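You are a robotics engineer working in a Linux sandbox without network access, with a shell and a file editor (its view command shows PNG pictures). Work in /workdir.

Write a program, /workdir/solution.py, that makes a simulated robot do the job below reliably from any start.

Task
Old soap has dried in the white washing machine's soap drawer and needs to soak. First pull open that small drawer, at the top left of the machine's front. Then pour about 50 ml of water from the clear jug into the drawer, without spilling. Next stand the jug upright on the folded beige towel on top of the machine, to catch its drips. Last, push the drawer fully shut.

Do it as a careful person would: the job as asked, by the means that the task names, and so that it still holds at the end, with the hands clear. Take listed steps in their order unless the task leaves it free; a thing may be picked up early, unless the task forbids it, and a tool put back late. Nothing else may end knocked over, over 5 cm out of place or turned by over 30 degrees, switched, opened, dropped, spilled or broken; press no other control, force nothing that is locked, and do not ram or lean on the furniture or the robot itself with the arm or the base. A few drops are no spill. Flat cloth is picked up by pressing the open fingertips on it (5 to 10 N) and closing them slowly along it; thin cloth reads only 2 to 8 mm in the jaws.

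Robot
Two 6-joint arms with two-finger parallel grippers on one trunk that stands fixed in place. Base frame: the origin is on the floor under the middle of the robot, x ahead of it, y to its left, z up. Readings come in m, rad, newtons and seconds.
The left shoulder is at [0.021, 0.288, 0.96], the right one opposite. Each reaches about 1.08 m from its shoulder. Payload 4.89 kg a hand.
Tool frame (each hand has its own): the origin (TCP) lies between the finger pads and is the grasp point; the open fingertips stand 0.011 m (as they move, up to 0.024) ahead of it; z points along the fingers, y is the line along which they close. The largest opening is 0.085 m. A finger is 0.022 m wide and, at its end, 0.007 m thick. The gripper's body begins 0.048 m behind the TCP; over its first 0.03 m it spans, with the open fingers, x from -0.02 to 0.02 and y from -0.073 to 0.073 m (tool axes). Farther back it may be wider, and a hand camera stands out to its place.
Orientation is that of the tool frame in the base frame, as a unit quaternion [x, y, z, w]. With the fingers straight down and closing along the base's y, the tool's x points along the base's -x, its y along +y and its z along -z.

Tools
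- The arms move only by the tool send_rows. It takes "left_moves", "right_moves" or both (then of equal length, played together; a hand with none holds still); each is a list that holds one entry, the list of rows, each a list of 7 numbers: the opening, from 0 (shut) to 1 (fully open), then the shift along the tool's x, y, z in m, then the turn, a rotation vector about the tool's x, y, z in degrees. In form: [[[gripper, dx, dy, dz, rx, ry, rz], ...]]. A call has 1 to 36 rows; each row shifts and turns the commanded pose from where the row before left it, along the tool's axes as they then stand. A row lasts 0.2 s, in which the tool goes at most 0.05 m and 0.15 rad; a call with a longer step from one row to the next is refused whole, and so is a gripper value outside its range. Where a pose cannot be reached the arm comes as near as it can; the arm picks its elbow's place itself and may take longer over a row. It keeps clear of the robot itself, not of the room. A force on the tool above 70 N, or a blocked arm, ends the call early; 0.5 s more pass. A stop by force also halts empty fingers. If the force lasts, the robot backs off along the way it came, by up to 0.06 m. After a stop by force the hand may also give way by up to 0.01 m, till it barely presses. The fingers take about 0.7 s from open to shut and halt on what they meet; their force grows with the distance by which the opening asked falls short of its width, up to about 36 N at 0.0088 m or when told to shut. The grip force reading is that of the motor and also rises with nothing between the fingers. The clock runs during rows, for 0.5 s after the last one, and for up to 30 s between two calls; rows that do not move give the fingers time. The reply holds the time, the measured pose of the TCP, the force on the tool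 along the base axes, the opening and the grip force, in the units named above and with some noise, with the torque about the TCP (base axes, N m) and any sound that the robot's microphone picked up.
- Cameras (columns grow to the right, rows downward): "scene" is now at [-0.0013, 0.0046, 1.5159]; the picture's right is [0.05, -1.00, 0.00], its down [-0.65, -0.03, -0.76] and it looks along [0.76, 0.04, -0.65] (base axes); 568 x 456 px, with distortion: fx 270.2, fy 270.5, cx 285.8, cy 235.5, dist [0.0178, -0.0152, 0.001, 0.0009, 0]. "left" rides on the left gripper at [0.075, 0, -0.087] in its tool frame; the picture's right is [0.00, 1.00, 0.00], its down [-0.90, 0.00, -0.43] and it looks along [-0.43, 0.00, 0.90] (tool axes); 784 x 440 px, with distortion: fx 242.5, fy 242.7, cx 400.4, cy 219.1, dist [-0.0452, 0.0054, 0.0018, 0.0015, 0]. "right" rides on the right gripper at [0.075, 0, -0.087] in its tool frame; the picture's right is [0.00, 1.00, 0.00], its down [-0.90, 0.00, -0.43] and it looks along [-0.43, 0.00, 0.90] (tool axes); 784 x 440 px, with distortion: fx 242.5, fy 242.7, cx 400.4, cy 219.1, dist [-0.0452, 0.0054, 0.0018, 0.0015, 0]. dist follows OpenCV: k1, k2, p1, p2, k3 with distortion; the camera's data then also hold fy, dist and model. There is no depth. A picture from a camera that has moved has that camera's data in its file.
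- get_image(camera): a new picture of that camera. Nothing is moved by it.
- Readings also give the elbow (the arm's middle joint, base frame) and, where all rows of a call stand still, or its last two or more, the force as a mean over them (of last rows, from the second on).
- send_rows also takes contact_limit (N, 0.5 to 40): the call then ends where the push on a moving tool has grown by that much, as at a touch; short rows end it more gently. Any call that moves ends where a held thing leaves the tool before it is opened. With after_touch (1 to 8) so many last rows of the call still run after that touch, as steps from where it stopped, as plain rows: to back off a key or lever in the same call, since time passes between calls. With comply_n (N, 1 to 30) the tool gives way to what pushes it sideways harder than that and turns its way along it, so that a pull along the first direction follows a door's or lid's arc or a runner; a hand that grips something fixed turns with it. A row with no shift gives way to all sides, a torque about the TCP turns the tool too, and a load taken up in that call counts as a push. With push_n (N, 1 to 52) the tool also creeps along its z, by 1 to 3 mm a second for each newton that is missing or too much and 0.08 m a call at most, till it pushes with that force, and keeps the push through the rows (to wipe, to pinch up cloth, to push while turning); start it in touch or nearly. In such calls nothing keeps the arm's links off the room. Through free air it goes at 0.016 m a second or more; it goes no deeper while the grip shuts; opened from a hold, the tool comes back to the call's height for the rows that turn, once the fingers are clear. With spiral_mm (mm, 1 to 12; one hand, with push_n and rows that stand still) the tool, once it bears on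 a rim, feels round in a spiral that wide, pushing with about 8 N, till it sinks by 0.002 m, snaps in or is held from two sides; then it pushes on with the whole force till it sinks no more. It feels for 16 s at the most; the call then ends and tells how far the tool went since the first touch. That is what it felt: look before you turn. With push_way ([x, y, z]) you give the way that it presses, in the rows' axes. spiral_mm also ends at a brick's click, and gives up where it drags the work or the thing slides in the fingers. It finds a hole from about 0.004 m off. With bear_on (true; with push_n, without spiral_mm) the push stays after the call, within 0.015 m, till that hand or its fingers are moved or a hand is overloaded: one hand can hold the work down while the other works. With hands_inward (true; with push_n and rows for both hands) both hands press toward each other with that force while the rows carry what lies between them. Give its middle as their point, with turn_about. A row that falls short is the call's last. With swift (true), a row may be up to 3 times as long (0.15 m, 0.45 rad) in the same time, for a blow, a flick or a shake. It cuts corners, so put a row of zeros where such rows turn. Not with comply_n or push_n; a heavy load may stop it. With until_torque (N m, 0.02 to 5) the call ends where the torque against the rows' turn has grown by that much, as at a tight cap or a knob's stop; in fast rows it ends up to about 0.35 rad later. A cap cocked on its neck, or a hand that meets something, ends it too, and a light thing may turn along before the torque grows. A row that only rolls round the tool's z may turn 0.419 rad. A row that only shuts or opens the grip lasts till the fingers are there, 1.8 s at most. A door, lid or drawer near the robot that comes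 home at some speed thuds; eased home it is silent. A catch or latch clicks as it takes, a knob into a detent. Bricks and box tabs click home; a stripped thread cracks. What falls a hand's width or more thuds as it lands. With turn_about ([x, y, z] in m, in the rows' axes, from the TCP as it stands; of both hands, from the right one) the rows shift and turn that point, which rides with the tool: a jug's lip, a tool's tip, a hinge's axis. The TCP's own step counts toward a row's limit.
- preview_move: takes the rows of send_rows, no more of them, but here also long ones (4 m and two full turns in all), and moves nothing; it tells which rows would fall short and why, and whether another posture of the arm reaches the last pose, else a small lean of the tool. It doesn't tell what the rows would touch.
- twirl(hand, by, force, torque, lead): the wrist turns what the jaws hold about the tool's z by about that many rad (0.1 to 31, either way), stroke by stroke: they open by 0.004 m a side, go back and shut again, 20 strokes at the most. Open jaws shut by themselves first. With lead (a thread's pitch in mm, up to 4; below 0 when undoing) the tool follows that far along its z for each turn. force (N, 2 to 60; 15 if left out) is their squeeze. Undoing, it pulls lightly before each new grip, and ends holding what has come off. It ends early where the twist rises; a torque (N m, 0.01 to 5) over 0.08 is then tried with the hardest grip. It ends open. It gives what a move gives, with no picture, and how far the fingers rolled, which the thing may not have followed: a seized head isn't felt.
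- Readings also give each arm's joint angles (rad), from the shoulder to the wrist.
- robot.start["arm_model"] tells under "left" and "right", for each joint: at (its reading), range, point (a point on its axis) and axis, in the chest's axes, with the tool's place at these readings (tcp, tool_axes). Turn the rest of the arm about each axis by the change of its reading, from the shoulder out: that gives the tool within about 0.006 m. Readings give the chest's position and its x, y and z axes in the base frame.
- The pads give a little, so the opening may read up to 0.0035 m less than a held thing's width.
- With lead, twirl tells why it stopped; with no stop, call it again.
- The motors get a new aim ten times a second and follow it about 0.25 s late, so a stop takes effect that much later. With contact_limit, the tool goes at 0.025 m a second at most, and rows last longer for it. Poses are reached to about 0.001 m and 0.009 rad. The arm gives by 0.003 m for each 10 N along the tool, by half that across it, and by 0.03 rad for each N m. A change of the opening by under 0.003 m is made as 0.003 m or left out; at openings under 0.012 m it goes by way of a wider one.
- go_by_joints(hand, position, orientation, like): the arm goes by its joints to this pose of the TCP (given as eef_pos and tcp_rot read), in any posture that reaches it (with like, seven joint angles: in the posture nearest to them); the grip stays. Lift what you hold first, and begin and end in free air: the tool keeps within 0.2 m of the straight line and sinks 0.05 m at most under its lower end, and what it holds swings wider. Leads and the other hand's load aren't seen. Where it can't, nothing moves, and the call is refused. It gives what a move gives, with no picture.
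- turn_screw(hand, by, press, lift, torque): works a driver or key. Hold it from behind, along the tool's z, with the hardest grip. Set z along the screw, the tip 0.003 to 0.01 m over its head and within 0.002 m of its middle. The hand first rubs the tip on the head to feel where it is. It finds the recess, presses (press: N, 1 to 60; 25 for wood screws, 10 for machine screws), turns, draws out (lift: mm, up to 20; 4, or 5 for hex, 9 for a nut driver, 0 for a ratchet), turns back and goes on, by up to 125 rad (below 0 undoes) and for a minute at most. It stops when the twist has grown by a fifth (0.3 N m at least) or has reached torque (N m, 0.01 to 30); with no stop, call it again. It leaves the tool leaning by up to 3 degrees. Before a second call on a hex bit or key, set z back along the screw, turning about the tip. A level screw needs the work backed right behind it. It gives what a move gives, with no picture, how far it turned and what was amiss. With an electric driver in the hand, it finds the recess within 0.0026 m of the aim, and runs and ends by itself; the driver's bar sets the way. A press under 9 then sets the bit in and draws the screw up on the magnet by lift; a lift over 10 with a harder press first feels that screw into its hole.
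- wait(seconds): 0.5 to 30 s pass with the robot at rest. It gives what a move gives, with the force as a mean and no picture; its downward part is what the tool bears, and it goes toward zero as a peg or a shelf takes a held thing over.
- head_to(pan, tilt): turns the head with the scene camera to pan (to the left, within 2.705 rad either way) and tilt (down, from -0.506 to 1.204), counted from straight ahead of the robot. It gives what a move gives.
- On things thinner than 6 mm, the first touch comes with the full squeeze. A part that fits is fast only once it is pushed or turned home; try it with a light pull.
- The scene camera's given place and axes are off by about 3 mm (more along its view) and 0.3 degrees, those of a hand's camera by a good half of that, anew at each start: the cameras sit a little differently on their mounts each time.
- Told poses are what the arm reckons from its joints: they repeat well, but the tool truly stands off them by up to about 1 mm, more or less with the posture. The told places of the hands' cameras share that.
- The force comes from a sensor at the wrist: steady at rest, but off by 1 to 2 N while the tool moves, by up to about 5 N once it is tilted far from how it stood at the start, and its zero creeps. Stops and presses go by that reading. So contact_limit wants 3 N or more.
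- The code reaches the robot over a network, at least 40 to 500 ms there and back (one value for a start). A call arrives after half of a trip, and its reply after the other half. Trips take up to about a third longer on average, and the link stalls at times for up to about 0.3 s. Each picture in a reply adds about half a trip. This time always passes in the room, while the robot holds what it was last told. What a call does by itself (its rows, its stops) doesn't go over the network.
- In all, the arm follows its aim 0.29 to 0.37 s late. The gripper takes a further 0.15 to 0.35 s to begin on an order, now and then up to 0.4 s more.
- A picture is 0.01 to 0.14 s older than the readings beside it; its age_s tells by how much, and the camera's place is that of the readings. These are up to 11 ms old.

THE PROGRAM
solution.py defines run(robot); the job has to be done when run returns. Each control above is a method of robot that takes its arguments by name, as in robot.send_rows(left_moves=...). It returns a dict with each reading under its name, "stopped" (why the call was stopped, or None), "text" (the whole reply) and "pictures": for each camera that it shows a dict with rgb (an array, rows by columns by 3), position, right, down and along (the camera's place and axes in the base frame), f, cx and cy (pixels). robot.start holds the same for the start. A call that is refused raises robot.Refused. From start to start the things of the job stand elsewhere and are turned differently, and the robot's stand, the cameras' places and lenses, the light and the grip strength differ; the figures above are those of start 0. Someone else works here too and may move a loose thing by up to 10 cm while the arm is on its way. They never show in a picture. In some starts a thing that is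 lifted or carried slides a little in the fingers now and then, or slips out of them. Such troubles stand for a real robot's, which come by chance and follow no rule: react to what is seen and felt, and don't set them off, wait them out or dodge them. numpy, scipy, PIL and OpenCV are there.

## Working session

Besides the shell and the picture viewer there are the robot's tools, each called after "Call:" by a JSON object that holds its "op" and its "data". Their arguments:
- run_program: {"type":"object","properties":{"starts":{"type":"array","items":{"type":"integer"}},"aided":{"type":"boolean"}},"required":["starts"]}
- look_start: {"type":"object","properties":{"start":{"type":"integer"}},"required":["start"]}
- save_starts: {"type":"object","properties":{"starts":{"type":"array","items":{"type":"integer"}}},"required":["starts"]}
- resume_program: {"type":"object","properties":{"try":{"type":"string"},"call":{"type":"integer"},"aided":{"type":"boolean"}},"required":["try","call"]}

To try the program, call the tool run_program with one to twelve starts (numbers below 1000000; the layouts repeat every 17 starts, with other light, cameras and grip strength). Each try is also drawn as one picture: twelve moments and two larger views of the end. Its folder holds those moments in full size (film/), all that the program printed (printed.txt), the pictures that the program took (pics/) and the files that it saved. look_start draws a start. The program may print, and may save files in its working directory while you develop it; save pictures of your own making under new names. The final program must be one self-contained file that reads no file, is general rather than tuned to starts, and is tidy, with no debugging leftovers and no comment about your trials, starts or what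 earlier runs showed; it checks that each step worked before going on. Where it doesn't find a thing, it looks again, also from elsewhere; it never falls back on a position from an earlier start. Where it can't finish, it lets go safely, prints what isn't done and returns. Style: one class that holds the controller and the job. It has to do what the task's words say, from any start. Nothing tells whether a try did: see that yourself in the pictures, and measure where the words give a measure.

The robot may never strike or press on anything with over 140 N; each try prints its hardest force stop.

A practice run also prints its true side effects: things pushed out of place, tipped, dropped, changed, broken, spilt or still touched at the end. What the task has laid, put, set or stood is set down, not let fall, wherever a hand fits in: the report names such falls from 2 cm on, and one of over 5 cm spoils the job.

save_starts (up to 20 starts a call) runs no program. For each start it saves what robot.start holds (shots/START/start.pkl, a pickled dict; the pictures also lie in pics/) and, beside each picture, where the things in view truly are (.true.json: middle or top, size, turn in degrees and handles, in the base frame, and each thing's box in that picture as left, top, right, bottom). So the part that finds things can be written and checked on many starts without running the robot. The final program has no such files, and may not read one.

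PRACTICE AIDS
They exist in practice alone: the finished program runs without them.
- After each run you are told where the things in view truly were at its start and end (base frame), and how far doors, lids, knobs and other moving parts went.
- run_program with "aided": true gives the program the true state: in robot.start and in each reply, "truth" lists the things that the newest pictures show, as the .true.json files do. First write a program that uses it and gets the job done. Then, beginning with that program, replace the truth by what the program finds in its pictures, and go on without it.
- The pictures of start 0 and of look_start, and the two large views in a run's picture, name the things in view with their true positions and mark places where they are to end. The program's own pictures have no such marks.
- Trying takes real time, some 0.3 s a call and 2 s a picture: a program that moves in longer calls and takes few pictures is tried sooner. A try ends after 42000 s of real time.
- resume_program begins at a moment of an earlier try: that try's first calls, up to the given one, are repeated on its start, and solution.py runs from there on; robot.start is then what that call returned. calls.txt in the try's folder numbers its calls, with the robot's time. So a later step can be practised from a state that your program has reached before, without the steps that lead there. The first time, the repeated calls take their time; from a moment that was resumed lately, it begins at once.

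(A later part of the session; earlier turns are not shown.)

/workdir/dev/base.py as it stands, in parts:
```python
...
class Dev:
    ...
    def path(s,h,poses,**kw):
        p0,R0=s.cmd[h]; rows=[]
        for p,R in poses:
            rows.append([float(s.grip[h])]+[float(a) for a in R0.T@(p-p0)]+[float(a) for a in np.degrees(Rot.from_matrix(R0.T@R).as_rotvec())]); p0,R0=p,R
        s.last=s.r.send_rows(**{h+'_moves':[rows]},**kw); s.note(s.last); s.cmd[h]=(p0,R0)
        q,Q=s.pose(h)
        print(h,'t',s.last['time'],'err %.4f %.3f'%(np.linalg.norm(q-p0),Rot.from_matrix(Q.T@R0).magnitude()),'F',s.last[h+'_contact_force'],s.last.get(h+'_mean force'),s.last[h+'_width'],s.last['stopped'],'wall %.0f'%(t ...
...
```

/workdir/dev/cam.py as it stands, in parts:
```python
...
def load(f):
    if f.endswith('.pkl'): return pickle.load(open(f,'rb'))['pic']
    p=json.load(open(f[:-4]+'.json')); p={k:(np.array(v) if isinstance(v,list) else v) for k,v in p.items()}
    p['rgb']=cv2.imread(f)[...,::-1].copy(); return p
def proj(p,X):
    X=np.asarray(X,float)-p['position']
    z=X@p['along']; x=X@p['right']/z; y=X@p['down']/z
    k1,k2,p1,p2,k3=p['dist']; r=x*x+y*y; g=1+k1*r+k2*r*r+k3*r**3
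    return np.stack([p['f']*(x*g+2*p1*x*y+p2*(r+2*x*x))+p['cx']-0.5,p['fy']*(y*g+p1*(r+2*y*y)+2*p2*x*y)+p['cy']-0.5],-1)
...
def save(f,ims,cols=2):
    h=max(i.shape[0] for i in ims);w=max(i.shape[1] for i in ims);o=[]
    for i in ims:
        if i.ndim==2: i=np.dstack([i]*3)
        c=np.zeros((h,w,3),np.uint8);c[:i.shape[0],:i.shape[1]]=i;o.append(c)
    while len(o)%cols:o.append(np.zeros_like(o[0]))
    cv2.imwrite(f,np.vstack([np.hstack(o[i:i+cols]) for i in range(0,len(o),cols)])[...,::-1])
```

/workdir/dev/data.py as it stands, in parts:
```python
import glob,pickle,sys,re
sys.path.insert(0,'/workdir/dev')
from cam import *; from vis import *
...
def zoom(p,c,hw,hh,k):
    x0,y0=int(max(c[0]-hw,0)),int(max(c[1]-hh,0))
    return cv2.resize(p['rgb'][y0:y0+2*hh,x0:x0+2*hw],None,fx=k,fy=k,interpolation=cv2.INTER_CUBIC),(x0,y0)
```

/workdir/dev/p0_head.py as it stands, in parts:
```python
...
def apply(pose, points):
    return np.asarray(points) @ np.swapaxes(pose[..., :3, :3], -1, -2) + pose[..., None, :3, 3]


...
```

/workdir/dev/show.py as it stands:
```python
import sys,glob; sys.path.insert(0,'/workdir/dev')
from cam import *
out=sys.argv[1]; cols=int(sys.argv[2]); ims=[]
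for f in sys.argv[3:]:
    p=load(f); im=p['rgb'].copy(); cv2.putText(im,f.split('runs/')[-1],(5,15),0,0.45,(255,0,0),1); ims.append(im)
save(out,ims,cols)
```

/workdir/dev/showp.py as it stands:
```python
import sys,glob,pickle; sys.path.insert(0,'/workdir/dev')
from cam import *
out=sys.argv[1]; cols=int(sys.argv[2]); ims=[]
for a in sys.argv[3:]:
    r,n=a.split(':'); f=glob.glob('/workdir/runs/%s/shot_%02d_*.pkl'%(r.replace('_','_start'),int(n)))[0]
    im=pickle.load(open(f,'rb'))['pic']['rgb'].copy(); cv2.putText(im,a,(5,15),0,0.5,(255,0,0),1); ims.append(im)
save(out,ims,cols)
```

View /workdir/runs/013_start19/film.png

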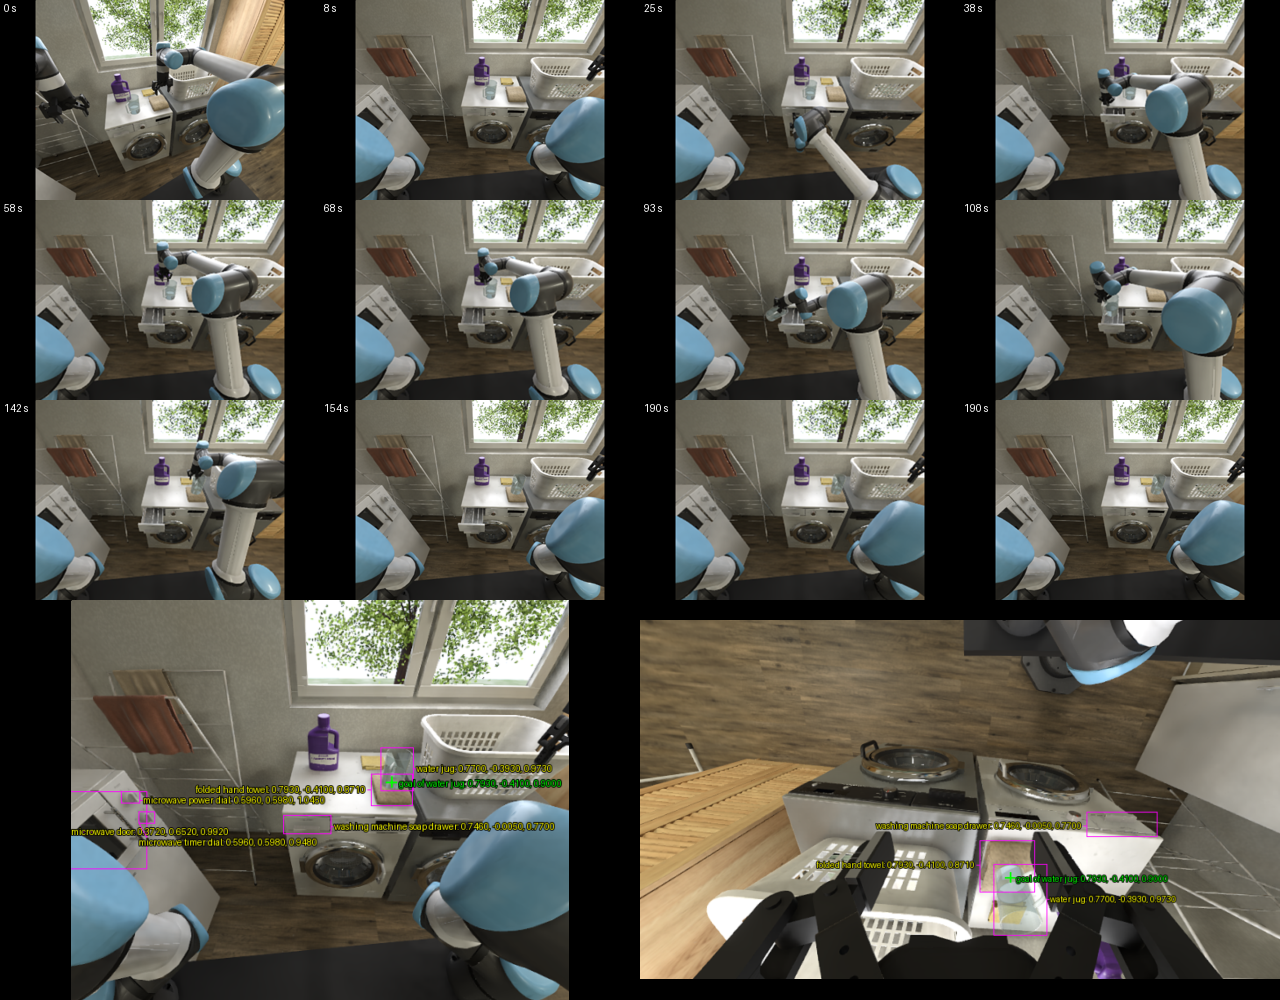

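```bash
cd /workdir; python3 dev/showp.py /tmp/a.png 2 013_19:15 013_19:16 013_20:17 013_20:18 013_20:19 013_20:22
```

```text
(no output)
```

View /tmp/a.png

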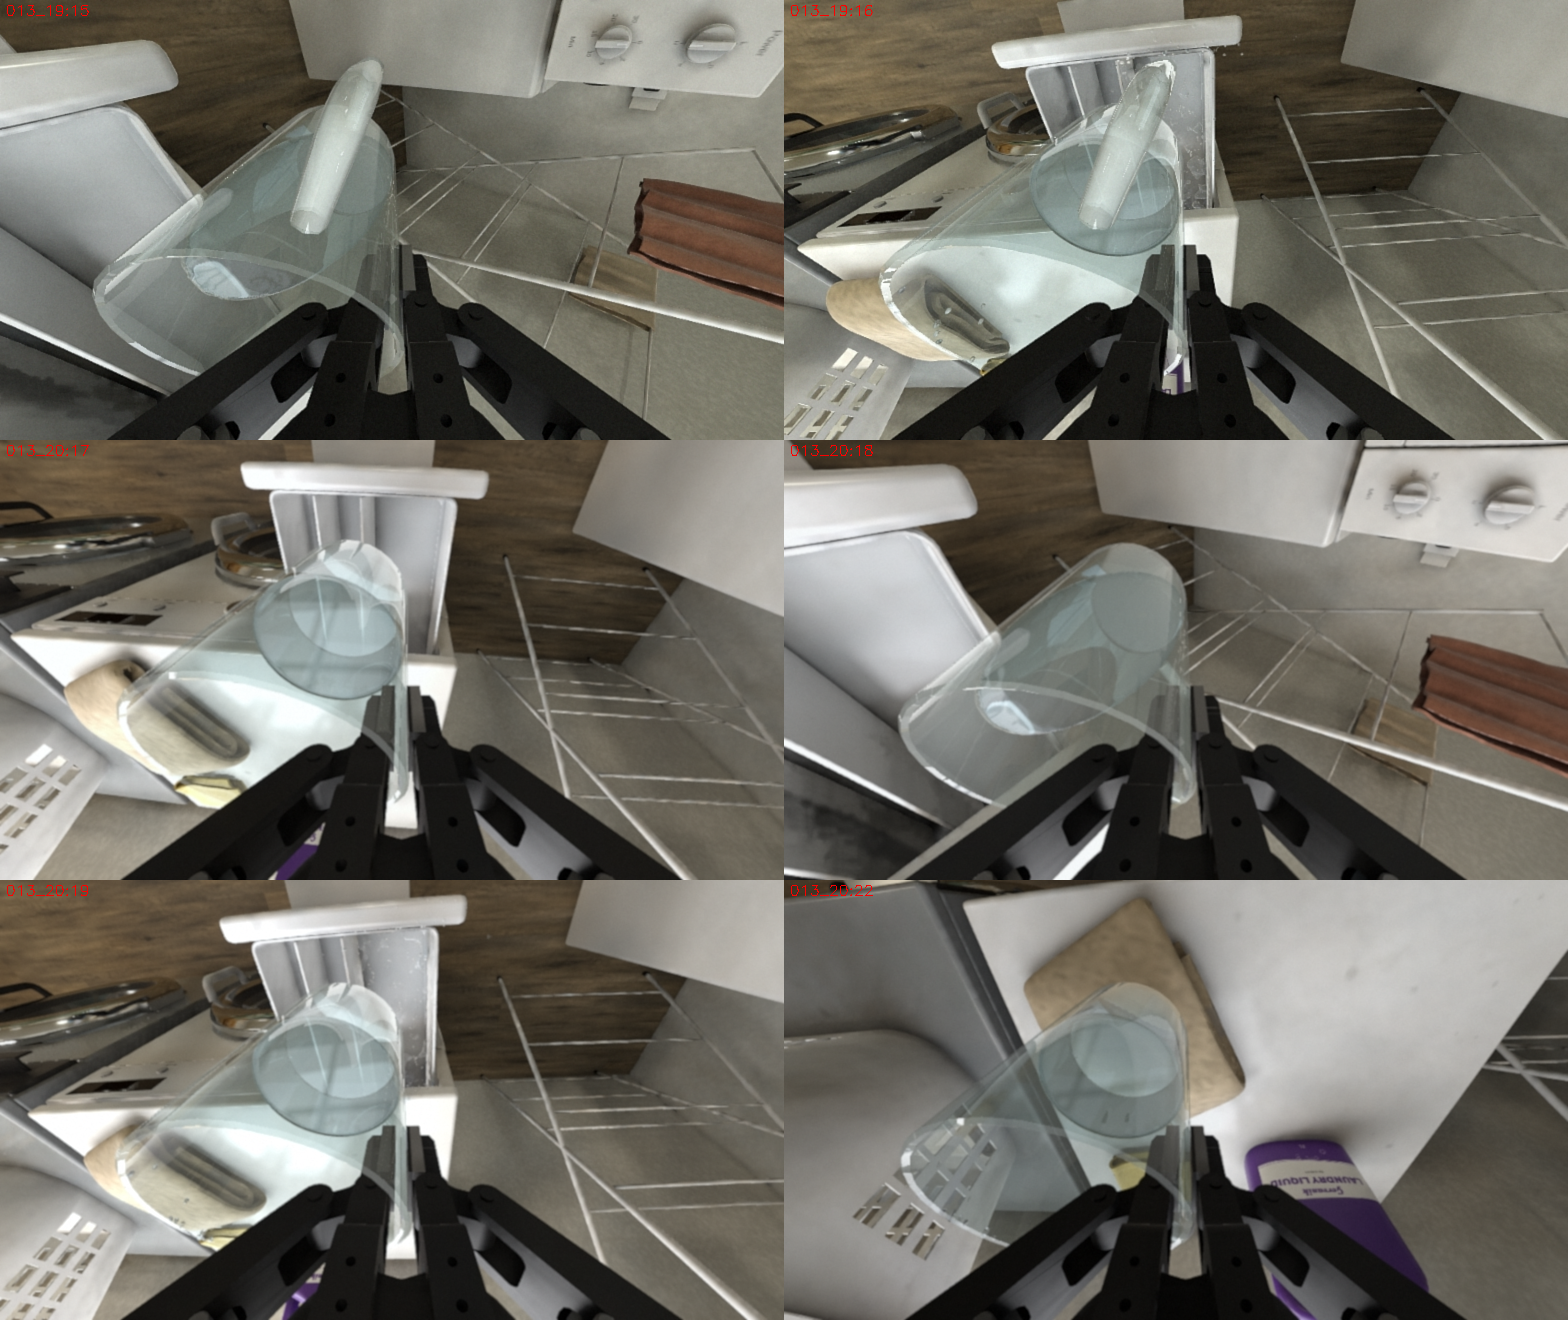

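```bash
cd /workdir; cat > dev/z1.py <<'E'
import sys,glob,pickle; sys.path.insert(0,'/workdir/dev')
from data import *
ims=[]
for a in sys.argv[3:]:
    r,n=a.split(':'); f=glob.glob('/workdir/runs/%s/shot_%02d_*.pkl'%(r.replace('_','_start'),int(n)))[0]
    d=pickle.load(open(f,'rb')); p=d['pic']; c=proj(p,apply(d['machine'],[[-0.06,0.085,0.8]]))[0]
    im,o=zoom(p,c,100,110,3); im=(255*(im/255.)**0.8).astype(np.uint8); cv2.putText(im,a,(5,15),0,0.5,(255,0,0),1); ims.append(cv2.copyMakeBorder(im,0,660-im.shape[0],0,600-im.shape[1],0))
save(sys.argv[1],ims,int(sys.argv[2]))
E
for n in 19 20 21 22 23 25 27 28 29 31; do echo -n "013_$n:$(ls runs/013_start$n/*gauge*.pkl | tail -1 | sed 's/.*shot_\([0-9]*\).*/\1/') "; done; python3 dev/z1.py /tmp/a.png 3 013_19:18 013_20:21 013_21:18 013_25:24 013_28:18 013_31:21
```

```text
013_19:18 013_20:21 013_21:18 013_22:18 013_23:20 013_25:23 013_27:23 013_28:18 013_29:28 013_31:23 
```

View /tmp/a.png

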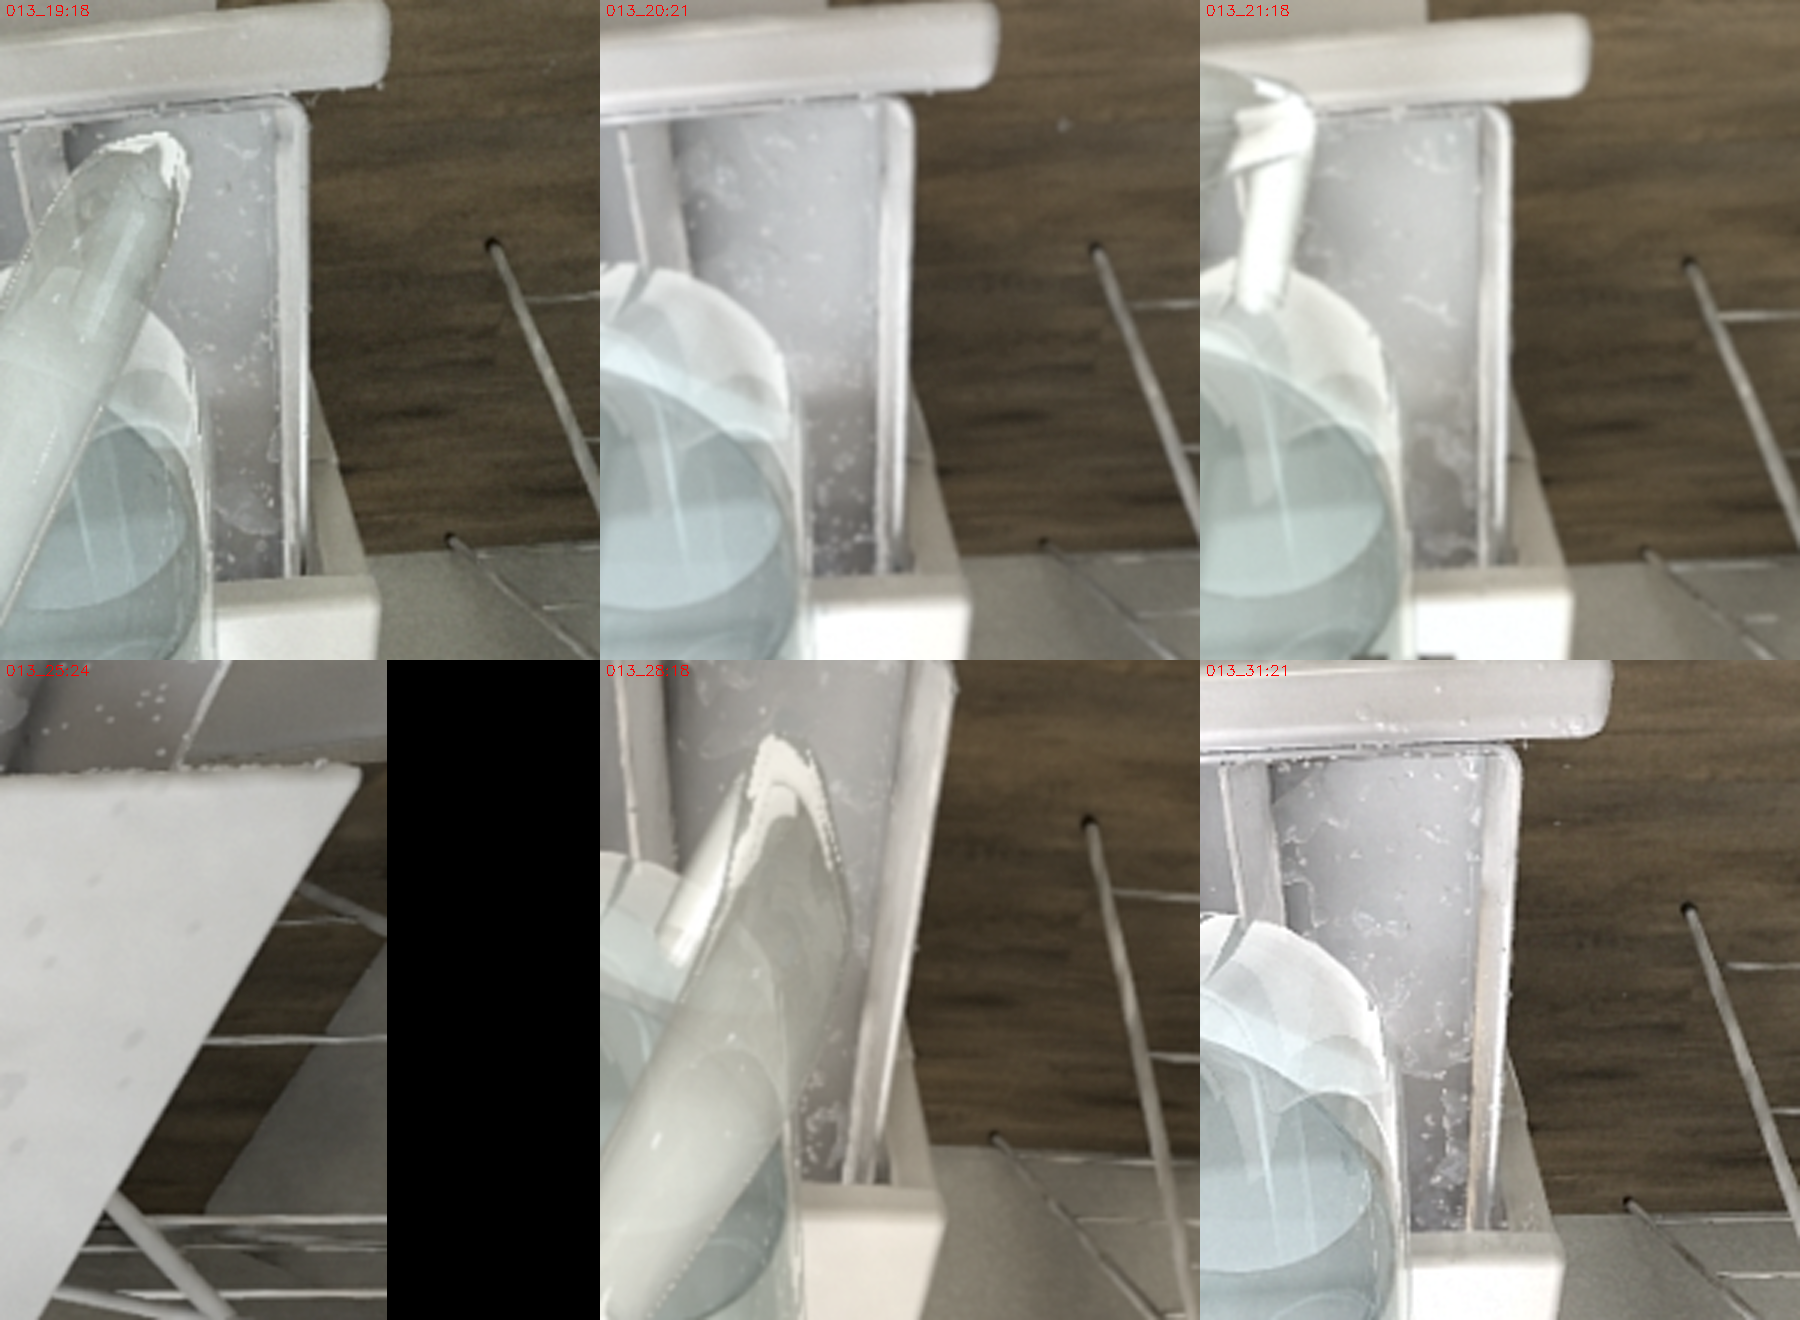

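```bash
cd /workdir; ls runs/007_start0/pics runs/008_start0/pics | grep -v json | tr '\n' ' '; cat dev/e6.py | tail -32; cat dev/e7.py; tail -30 runs/007_start0/printed.txt | cut -c1-160
```

```text
    d.move(h,G,R,v=0.02); d.shot(h)
    d.move(h,G,R,g=0,n=6)
    d.move(h,G+UP*0.03,R,v=0.01); d.shot(h)
    lip0=C-n*0.0535+UP*0.16
    def hold(lip,yaw,tilt):
        Y=Rot.from_euler('z',yaw-az,degrees=True); m=Y.apply(n)
        Q=(Rot.from_rotvec(np.cross(m,UP)*np.radians(tilt))*Y).as_matrix()
        return lip+Q@(G-lip0),Q@R
    d.move(h,*hold(M(-0.055,0.05,1.04),90,0),v=0.015,w=0.07); d.shot(h,'up0')
    d.move('left',M(-0.17,0.28,1.0),frame(F@[0.6,-0.6,-0.55],[0,0,-1]))
    d.shot('left','lup0')
    def tilt(th,th0):
        for x in np.linspace(th0,th,int(abs(th-th0)/10)+2)[1:]:
            zl=max(0.855,0.86+0.165*np.cos(np.radians(x))-0.065) if x>50 else np.interp(x,[0,50],[1.04,0.901])
            d.move(h,*hold(M(-0.055,0.05,zl),90,x),v=0.015,w=0.05)
    tilt(55,0); th0=55
    for th in (60,62,64,66,68):
        tilt(th,th0); th0=th
        d.shot('left','l%da'%th); print(d.T['water jug'])
        for i in range(3):
            r=robot.wait(seconds=2); print(r['right_mean force'],r['right_moment'],[l for l in r['text'].split('\n') if 'ound' in l])
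        d.shot(h,'r%d'%th)
    tilt(0,th0); d.shot(h,'up1'); d.shot('left','lup1')
    T=np.array(d.T['folded hand towel']['centre']); T[2]=0.905
    d.move(h,*hold(M(-0.055,0.05,1.09),90,0),v=0.015,w=0.07)
    d.move(h,*hold(T-lf*0.0535+UP*0.185,90,0),v=0.015,w=0.07); d.shot(h)
    for i in range(8):
        d.move(h,d.cmd[h][0]-UP*0.005)
        if d.last['right_contact_force'][2]>2: break
    d.shot(h); print(d.T['water jug'])
    d.move(h,d.cmd[h][0],g=0.45,n=5)
    d.move(h,d.cmd[h][0]-d.cmd[h][1][:,2]*0.08,v=0.02); d.shot(h); print(d.T['water jug'],d.T['folded hand towel'])
def run(robot):
    d,M,F,hold=setup(robot); h='right'
    def P(x):
        y=np.interp(x,[0,50,62],[0.05,0.05,0.04])
        return hold(M(-0.055,y,np.interp(x,[0,30,50,60,66,70],[1.04,0.95,0.88,0.855,0.848,0.845])),90,x)
    d.move('left',M(-0.2,0.17,0.95),frame(F@[0.7,-0.4,-0.65],[0,0,-1]))
    d.path(h,[P(x) for x in list(np.linspace(0,56,15)[1:])+[59,61.5,63.5,65,66.5,68,69]])
    d.shot('right','a'); d.shot('left','b'); d.shot('right','c'); d.shot('left','d')
    d.path(h,[P(x) for x in [66,62,58]+list(np.linspace(54,0,14))])
    d.shot('right','e')
    r=robot.wait(seconds=1); print(time.time()-d.t0)
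    d.shot('right','f'); d.shot('left','g')
{'name': 'water jug', 'centre': [0.554, 0.229, 0.888], 'size': [0.155, 0.107, 0.16], 'yaw': -165.0, 'tilt': 65, 'foot_top_z': [0.775, 1.001]}
[0.71, -1.61, -4.14] [-0.4, 0.07, 0.09] []
[0.73, -1.64, -4.01] [-0.38, 0.05, 0.07] []
[0.72, -1.65, -3.93] [-0.38, 0.06, 0.08] []
right t 103.3 at [0.5304 0.1814 0.9483] err 0.0022 0.004 F [0.9, -2.0, -3.5] M [-0.42, 0.07, 0.13] w 0.0052 34.5 q [0.52, 0.709, 0.0, 1.84, 3.585, 0.881, 1.093]
{'name': 'water jug', 'centre': [0.553, 0.228, 0.886], 'size': [0.155, 0.107, 0.16], 'yaw': -166.0, 'tilt': 67, 'foot_top_z': [0.775, 0.998]}
[0.92, -1.8, -3.34] [-0.4, 0.07, 0.13] []
[0.93, -1.78, -3.21] [-0.39, 0.06, 0.11] []
[0.93, -1.8, -3.09] [-0.41, 0.07, 0.13] []
right t 113.3 at [0.5313 0.1969 0.9633] err 0.0010 0.004 F [-0.1, -1.2, -3.8] M [-0.27, -0.01, -0.03] w 0.0052 34.5 q [0.571, 0.616, 0.0, 1.789, 3.283, 1.004, 0
right t 114.9 at [0.531  0.2099 0.9734] err 0.0016 0.005 F [0.1, -1.3, -3.4] M [-0.2, 0.04, 0.01] w 0.0052 34.4 q [0.625, 0.565, 0.0, 1.705, 3.019, 1.138, 0.908
right t 116.6 at [0.531  0.2197 0.9861] err 0.0018 0.003 F [0.2, -0.8, -3.9] M [-0.08, 0.05, 0.02] w 0.0052 34.7 q [0.675, 0.541, 0.0, 1.592, 2.763, 1.278, 0.85
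right t 118.2 at [0.5315 0.2277 0.9976] err 0.0013 0.003 F [-1.2, -0.9, -3.7] M [0.05, -0.11, -0.07] w 0.0052 34.4 q [0.724, 0.55, 0.0, 1.457, 2.522, 1.412, 0.8
right t 119.8 at [0.5311 0.2331 1.0071] err 0.0015 0.003 F [-0.6, 0.2, -4.4] M [0.02, -0.05, -0.06] w 0.0052 34.8 q [0.771, 0.585, 0.0, 1.304, 2.286, 1.545, 0.8
right t 121.5 at [0.5316 0.2356 1.0166] err 0.0008 0.004 F [-0.6, 0.5, -4.5] M [0.09, -0.06, -0.09] w 0.0052 34.0 q [0.812, 0.641, 0.0, 1.134, 2.053, 1.674, 0.8
right t 123.1 at [0.5315 0.2347 1.0256] err 0.0009 0.002 F [-0.8, 1.0, -4.5] M [0.11, -0.06, -0.05] w 0.0052 34.0 q [0.846, 0.716, 0.0, 0.946, 1.808, 1.791, 0.8
right t 125.2 at [0.5317 0.2351 1.076 ] err 0.0005 0.002 F [-0.4, 0.6, -5.3] M [0.13, -0.06, -0.04] w 0.0052 34.2 q [0.846, 0.712, 0.0, 0.824, 1.682, 1.791, 0.8
right t 132.6 at [ 0.7449 -0.1973  1.0752] err 0.0015 0.002 F [-0.7, 1.0, -4.4] M [0.12, -0.03, -0.05] w 0.0052 34.2 q [0.154, 0.405, 0.0, 1.335, 1.993, 1.648, 
right t 133.8 at [ 0.745  -0.1982  1.07  ] err 0.0012 0.002 F [-0.9, 0.8, -4.8] M [0.12, -0.1, -0.04] w 0.0052 34.6 q [0.152, 0.407, 0.0, 1.347, 2.007, 1.648, 0
right t 134.9 at [ 0.7451 -0.1978  1.0648] err 0.0015 0.002 F [-0.5, 0.8, -4.6] M [0.14, -0.04, -0.01] w 0.0052 34.8 q [0.152, 0.41, 0.0, 1.356, 2.018, 1.648, 0
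right t 135.9 at [ 0.7451 -0.198   1.0602] err 0.0011 0.002 F [-1.4, 1.0, -4.3] M [0.1, -0.16, -0.03] w 0.0052 34.2 q [0.152, 0.412, 0.0, 1.367, 2.03, 1.648, 0.
right t 136.9 at [ 0.7445 -0.1981  1.0551] err 0.0015 0.002 F [-0.8, 0.5, -5.0] M [0.18, -0.09, 0.0] w 0.0052 34.6 q [0.152, 0.414, 0.0, 1.377, 2.042, 1.648, 0.
right t 137.9 at [ 0.7449 -0.1979  1.0509] err 0.0009 0.004 F [-0.5, 1.0, -1.9] M [0.09, 0.09, -0.04] w 0.0052 34.4 q [0.154, 0.417, 0.0, 1.381, 2.047, 1.648, 0
right t 139.0 at [ 0.7448 -0.1976  1.0474] err 0.0018 0.004 F [-0.5, 0.7, -2.3] M [0.09, -0.11, -0.01] w 0.0052 35.2 q [0.154, 0.419, 0.0, 1.388, 2.058, 1.648, 
right t 140.0 at [ 0.7446 -0.1975  1.0426] err 0.0021 0.005 F [0.4, 0.8, 0.6] M [-0.02, 0.07, -0.06] w 0.0056 34.8 q [0.154, 0.422, 0.0, 1.396, 2.068, 1.651, 0.
right t 141.0 at [ 0.7445 -0.198   1.0374] err 0.0019 0.005 F [-0.2, 1.2, 0.8] M [0.08, 0.0, -0.03] w 0.006 35.2 q [0.152, 0.424, 0.0, 1.407, 2.08, 1.646, 0.134
{'name': 'water jug', 'centre': [0.765, -0.236, 0.983], 'size': [0.155, 0.107, 0.16], 'yaw': -146.0, 'tilt': 1, 'foot_top_z': [0.901, 1.065]}
right t 144.1 at [ 0.7445 -0.1976  1.0365] err 0.0015 0.008 F [-1.2, 0.9, 0.3] M [-0.14, -0.16, -0.05] w 0.038 0.1 q [0.155, 0.424, 0.0, 1.408, 2.086, 1.653, 0.
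right t 145.7 at [ 0.7238 -0.1944  1.1122] err 0.0019 0.008 F [-1.0, 0.5, 0.5] M [-0.07, -0.12, -0.03] w 0.038 0.1 q [0.164, 0.349, 0.0, 1.321, 1.92, 1.656, 0.1
{'name': 'water jug', 'centre': [0.763, -0.237, 0.976], 'size': [0.155, 0.107, 0.16], 'yaw': -147.0, 'tilt': 0, 'foot_top_z': [0.896, 1.056]} {'name': 'folded hls: cannot access 'runs/007_start0/pics': No such file or directory
ls: cannot access 'runs/008_start0/pics': No such file or directory
```

```bash
cd /workdir; ls runs/007_start0 runs/008_start0 | tr '\n' ' '; cat dev/cam.py | head -30; python3 dev/show.py /tmp/a.png 2 $(ls runs/008_start0/*b*.pkl runs/008_start0/*d*.pkl runs/008_start0/*g*.pkl runs/007_start0/*l68a*.pkl 2>/dev/null | sort -u | head -6)
```

```text
runs/007_start0: calls.txt film.png printed.txt shot_1.pkl shot_2.pkl shot_21.pkl shot_22.pkl shot_23.pkl shot_3.pkl shot_4.pkl shot_5.pkl shot_6.pkl shot_l60a.pkl shot_l62a.pkl shot_l64a.pkl shot_l66a.pkl shot_l68a.pkl shot_lup0.pkl shot_lup1.pkl shot_r60.pkl shot_r62.pkl shot_r64.pkl shot_r66.pkl shot_r68.pkl shot_up0.pkl shot_up1.pkl solution.py  runs/008_start0: calls.txt film.png printed.txt shot_a.pkl shot_b.pkl shot_c.pkl shot_d.pkl shot_e.pkl shot_f.pkl shot_g.pkl solution.py import numpy as np, cv2, pickle, json
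np.set_printoptions(precision=4, suppress=True, linewidth=200)
def load(f):
    if f.endswith('.pkl'): return pickle.load(open(f,'rb'))['pic']
    p=json.load(open(f[:-4]+'.json')); p={k:(np.array(v) if isinstance(v,list) else v) for k,v in p.items()}
    p['rgb']=cv2.imread(f)[...,::-1].copy(); return p
def proj(p,X):
    X=np.asarray(X,float)-p['position']
    z=X@p['along']; x=X@p['right']/z; y=X@p['down']/z
    k1,k2,p1,p2,k3=p['dist']; r=x*x+y*y; g=1+k1*r+k2*r*r+k3*r**3
    return np.stack([p['f']*(x*g+2*p1*x*y+p2*(r+2*x*x))+p['cx']-0.5,p['fy']*(y*g+p1*(r+2*y*y)+2*p2*x*y)+p['cy']-0.5],-1)
def ray(p,uv):
    K=np.array([[p['f'],0,p['cx']-0.5],[0,p['fy'],p['cy']-0.5],[0,0,1]])
    n=cv2.undistortPointsIter(np.array(uv,float).reshape(-1,1,2),K,np.array(p['dist'],float),None,None,(3,30,1e-9))[:,0]
    d=n[:,:1]*p['right']+n[:,1:]*p['down']+p['along']
    return (d/np.linalg.norm(d,axis=1,keepdims=True)).reshape(np.shape(uv)[:-1]+(3,))
def tri(obs):
    A=np.zeros((3,3));b=np.zeros(3)
    for p,uv in obs:
        d=ray(p,uv);M=np.eye(3)-np.outer(d,d);A+=M;b+=M@p['position']
    X=np.linalg.solve(A,b); return X,[np.round(proj(p,X)-uv,1).tolist() for p,uv in obs]
def rect(p,o,u,v,nu,nv,res):
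    a,b=np.meshgrid(np.arange(nu),np.arange(nv))
    X=np.array(o)+a[...,None]*res*np.array(u)+b[...,None]*res*np.array(v)
    uv=proj(p,X).astype(np.float32)
    return cv2.remap(p['rgb'],uv[...,0],uv[...,1],cv2.INTER_CUBIC)
def crop(p,x0,y0,x1,y1,k=4):
    im=cv2.resize(p['rgb'][y0:y1,x0:x1],None,fx=k,fy=k,interpolation=cv2.INTER_CUBIC)
    for x in range((x0//20+1)*20,x1,20):
        cv2.line(im,(int((x-x0+.5)*k),0),(int((x-x0+.5)*k),8),(255,0,0),1); cv2.putText(im,str(x),(int((x-x0)*k)-10,20),0,0.4,(255,0,0),1)
```

View /tmp/a.png

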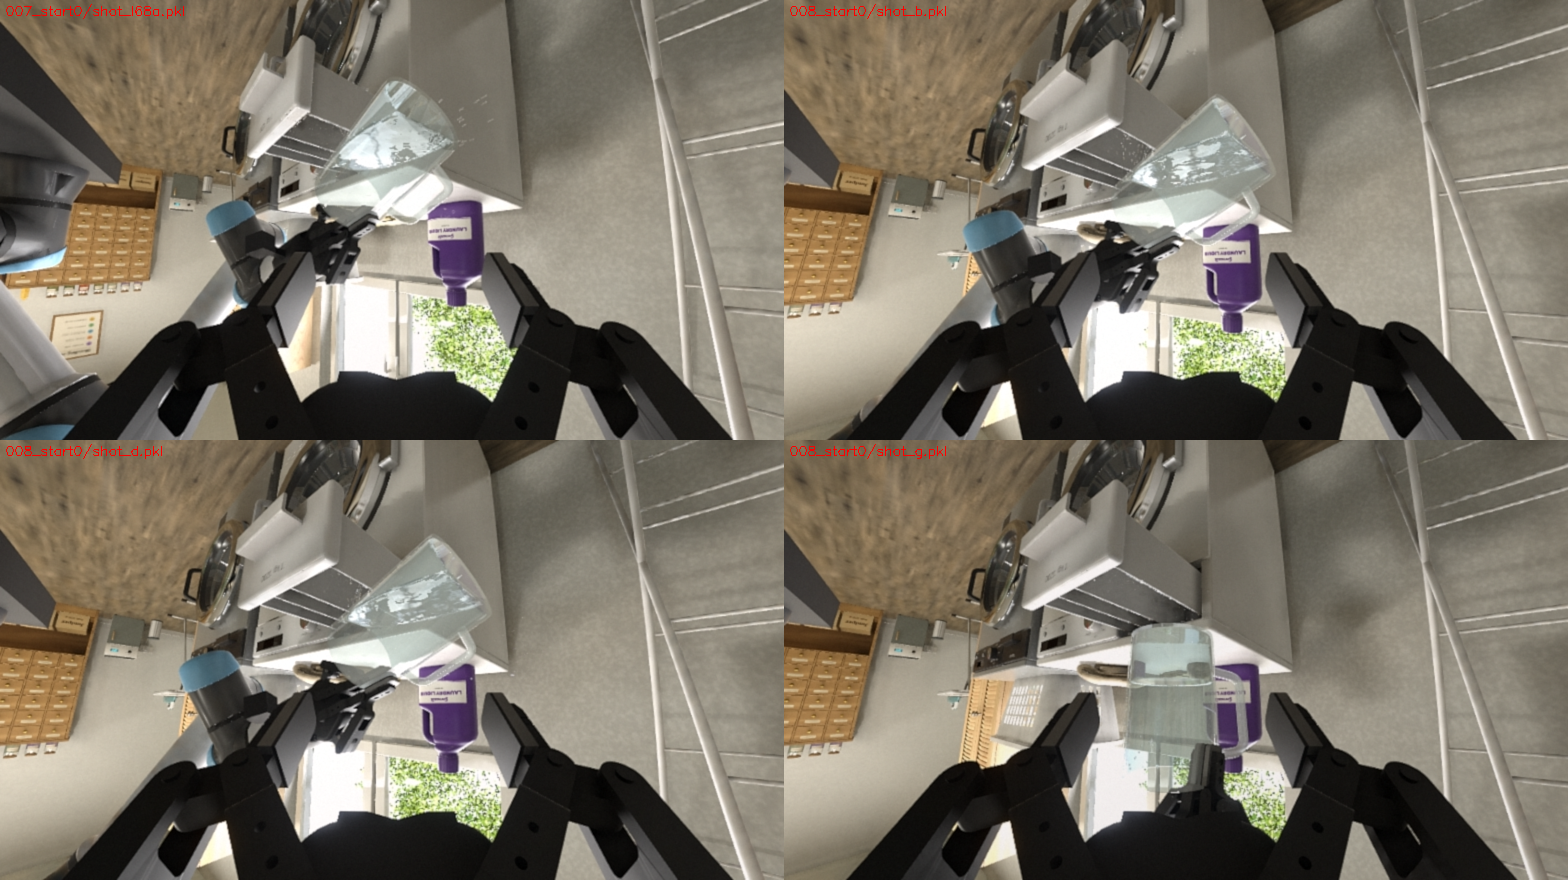

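```bash
cd /workdir; python3 - <<'E'
import sys; sys.path.insert(0,'dev')
from cam import *
ims=[]
for f in ['007_start0/shot_l62a','007_start0/shot_l66a','007_start0/shot_l68a','008_start0/shot_b']:
    p=load('runs/'+f+'.pkl'); im=cv2.resize(p['rgb'][50:230,270:530],None,fx=3.5,fy=3.5,interpolation=cv2.INTER_CUBIC)[::-1,::-1].copy(); cv2.putText(im,f,(5,15),0,0.5,(255,0,0),1); ims.append(im)
save('/tmp/a.png',ims,2)
E
```

```text
(no output)
```

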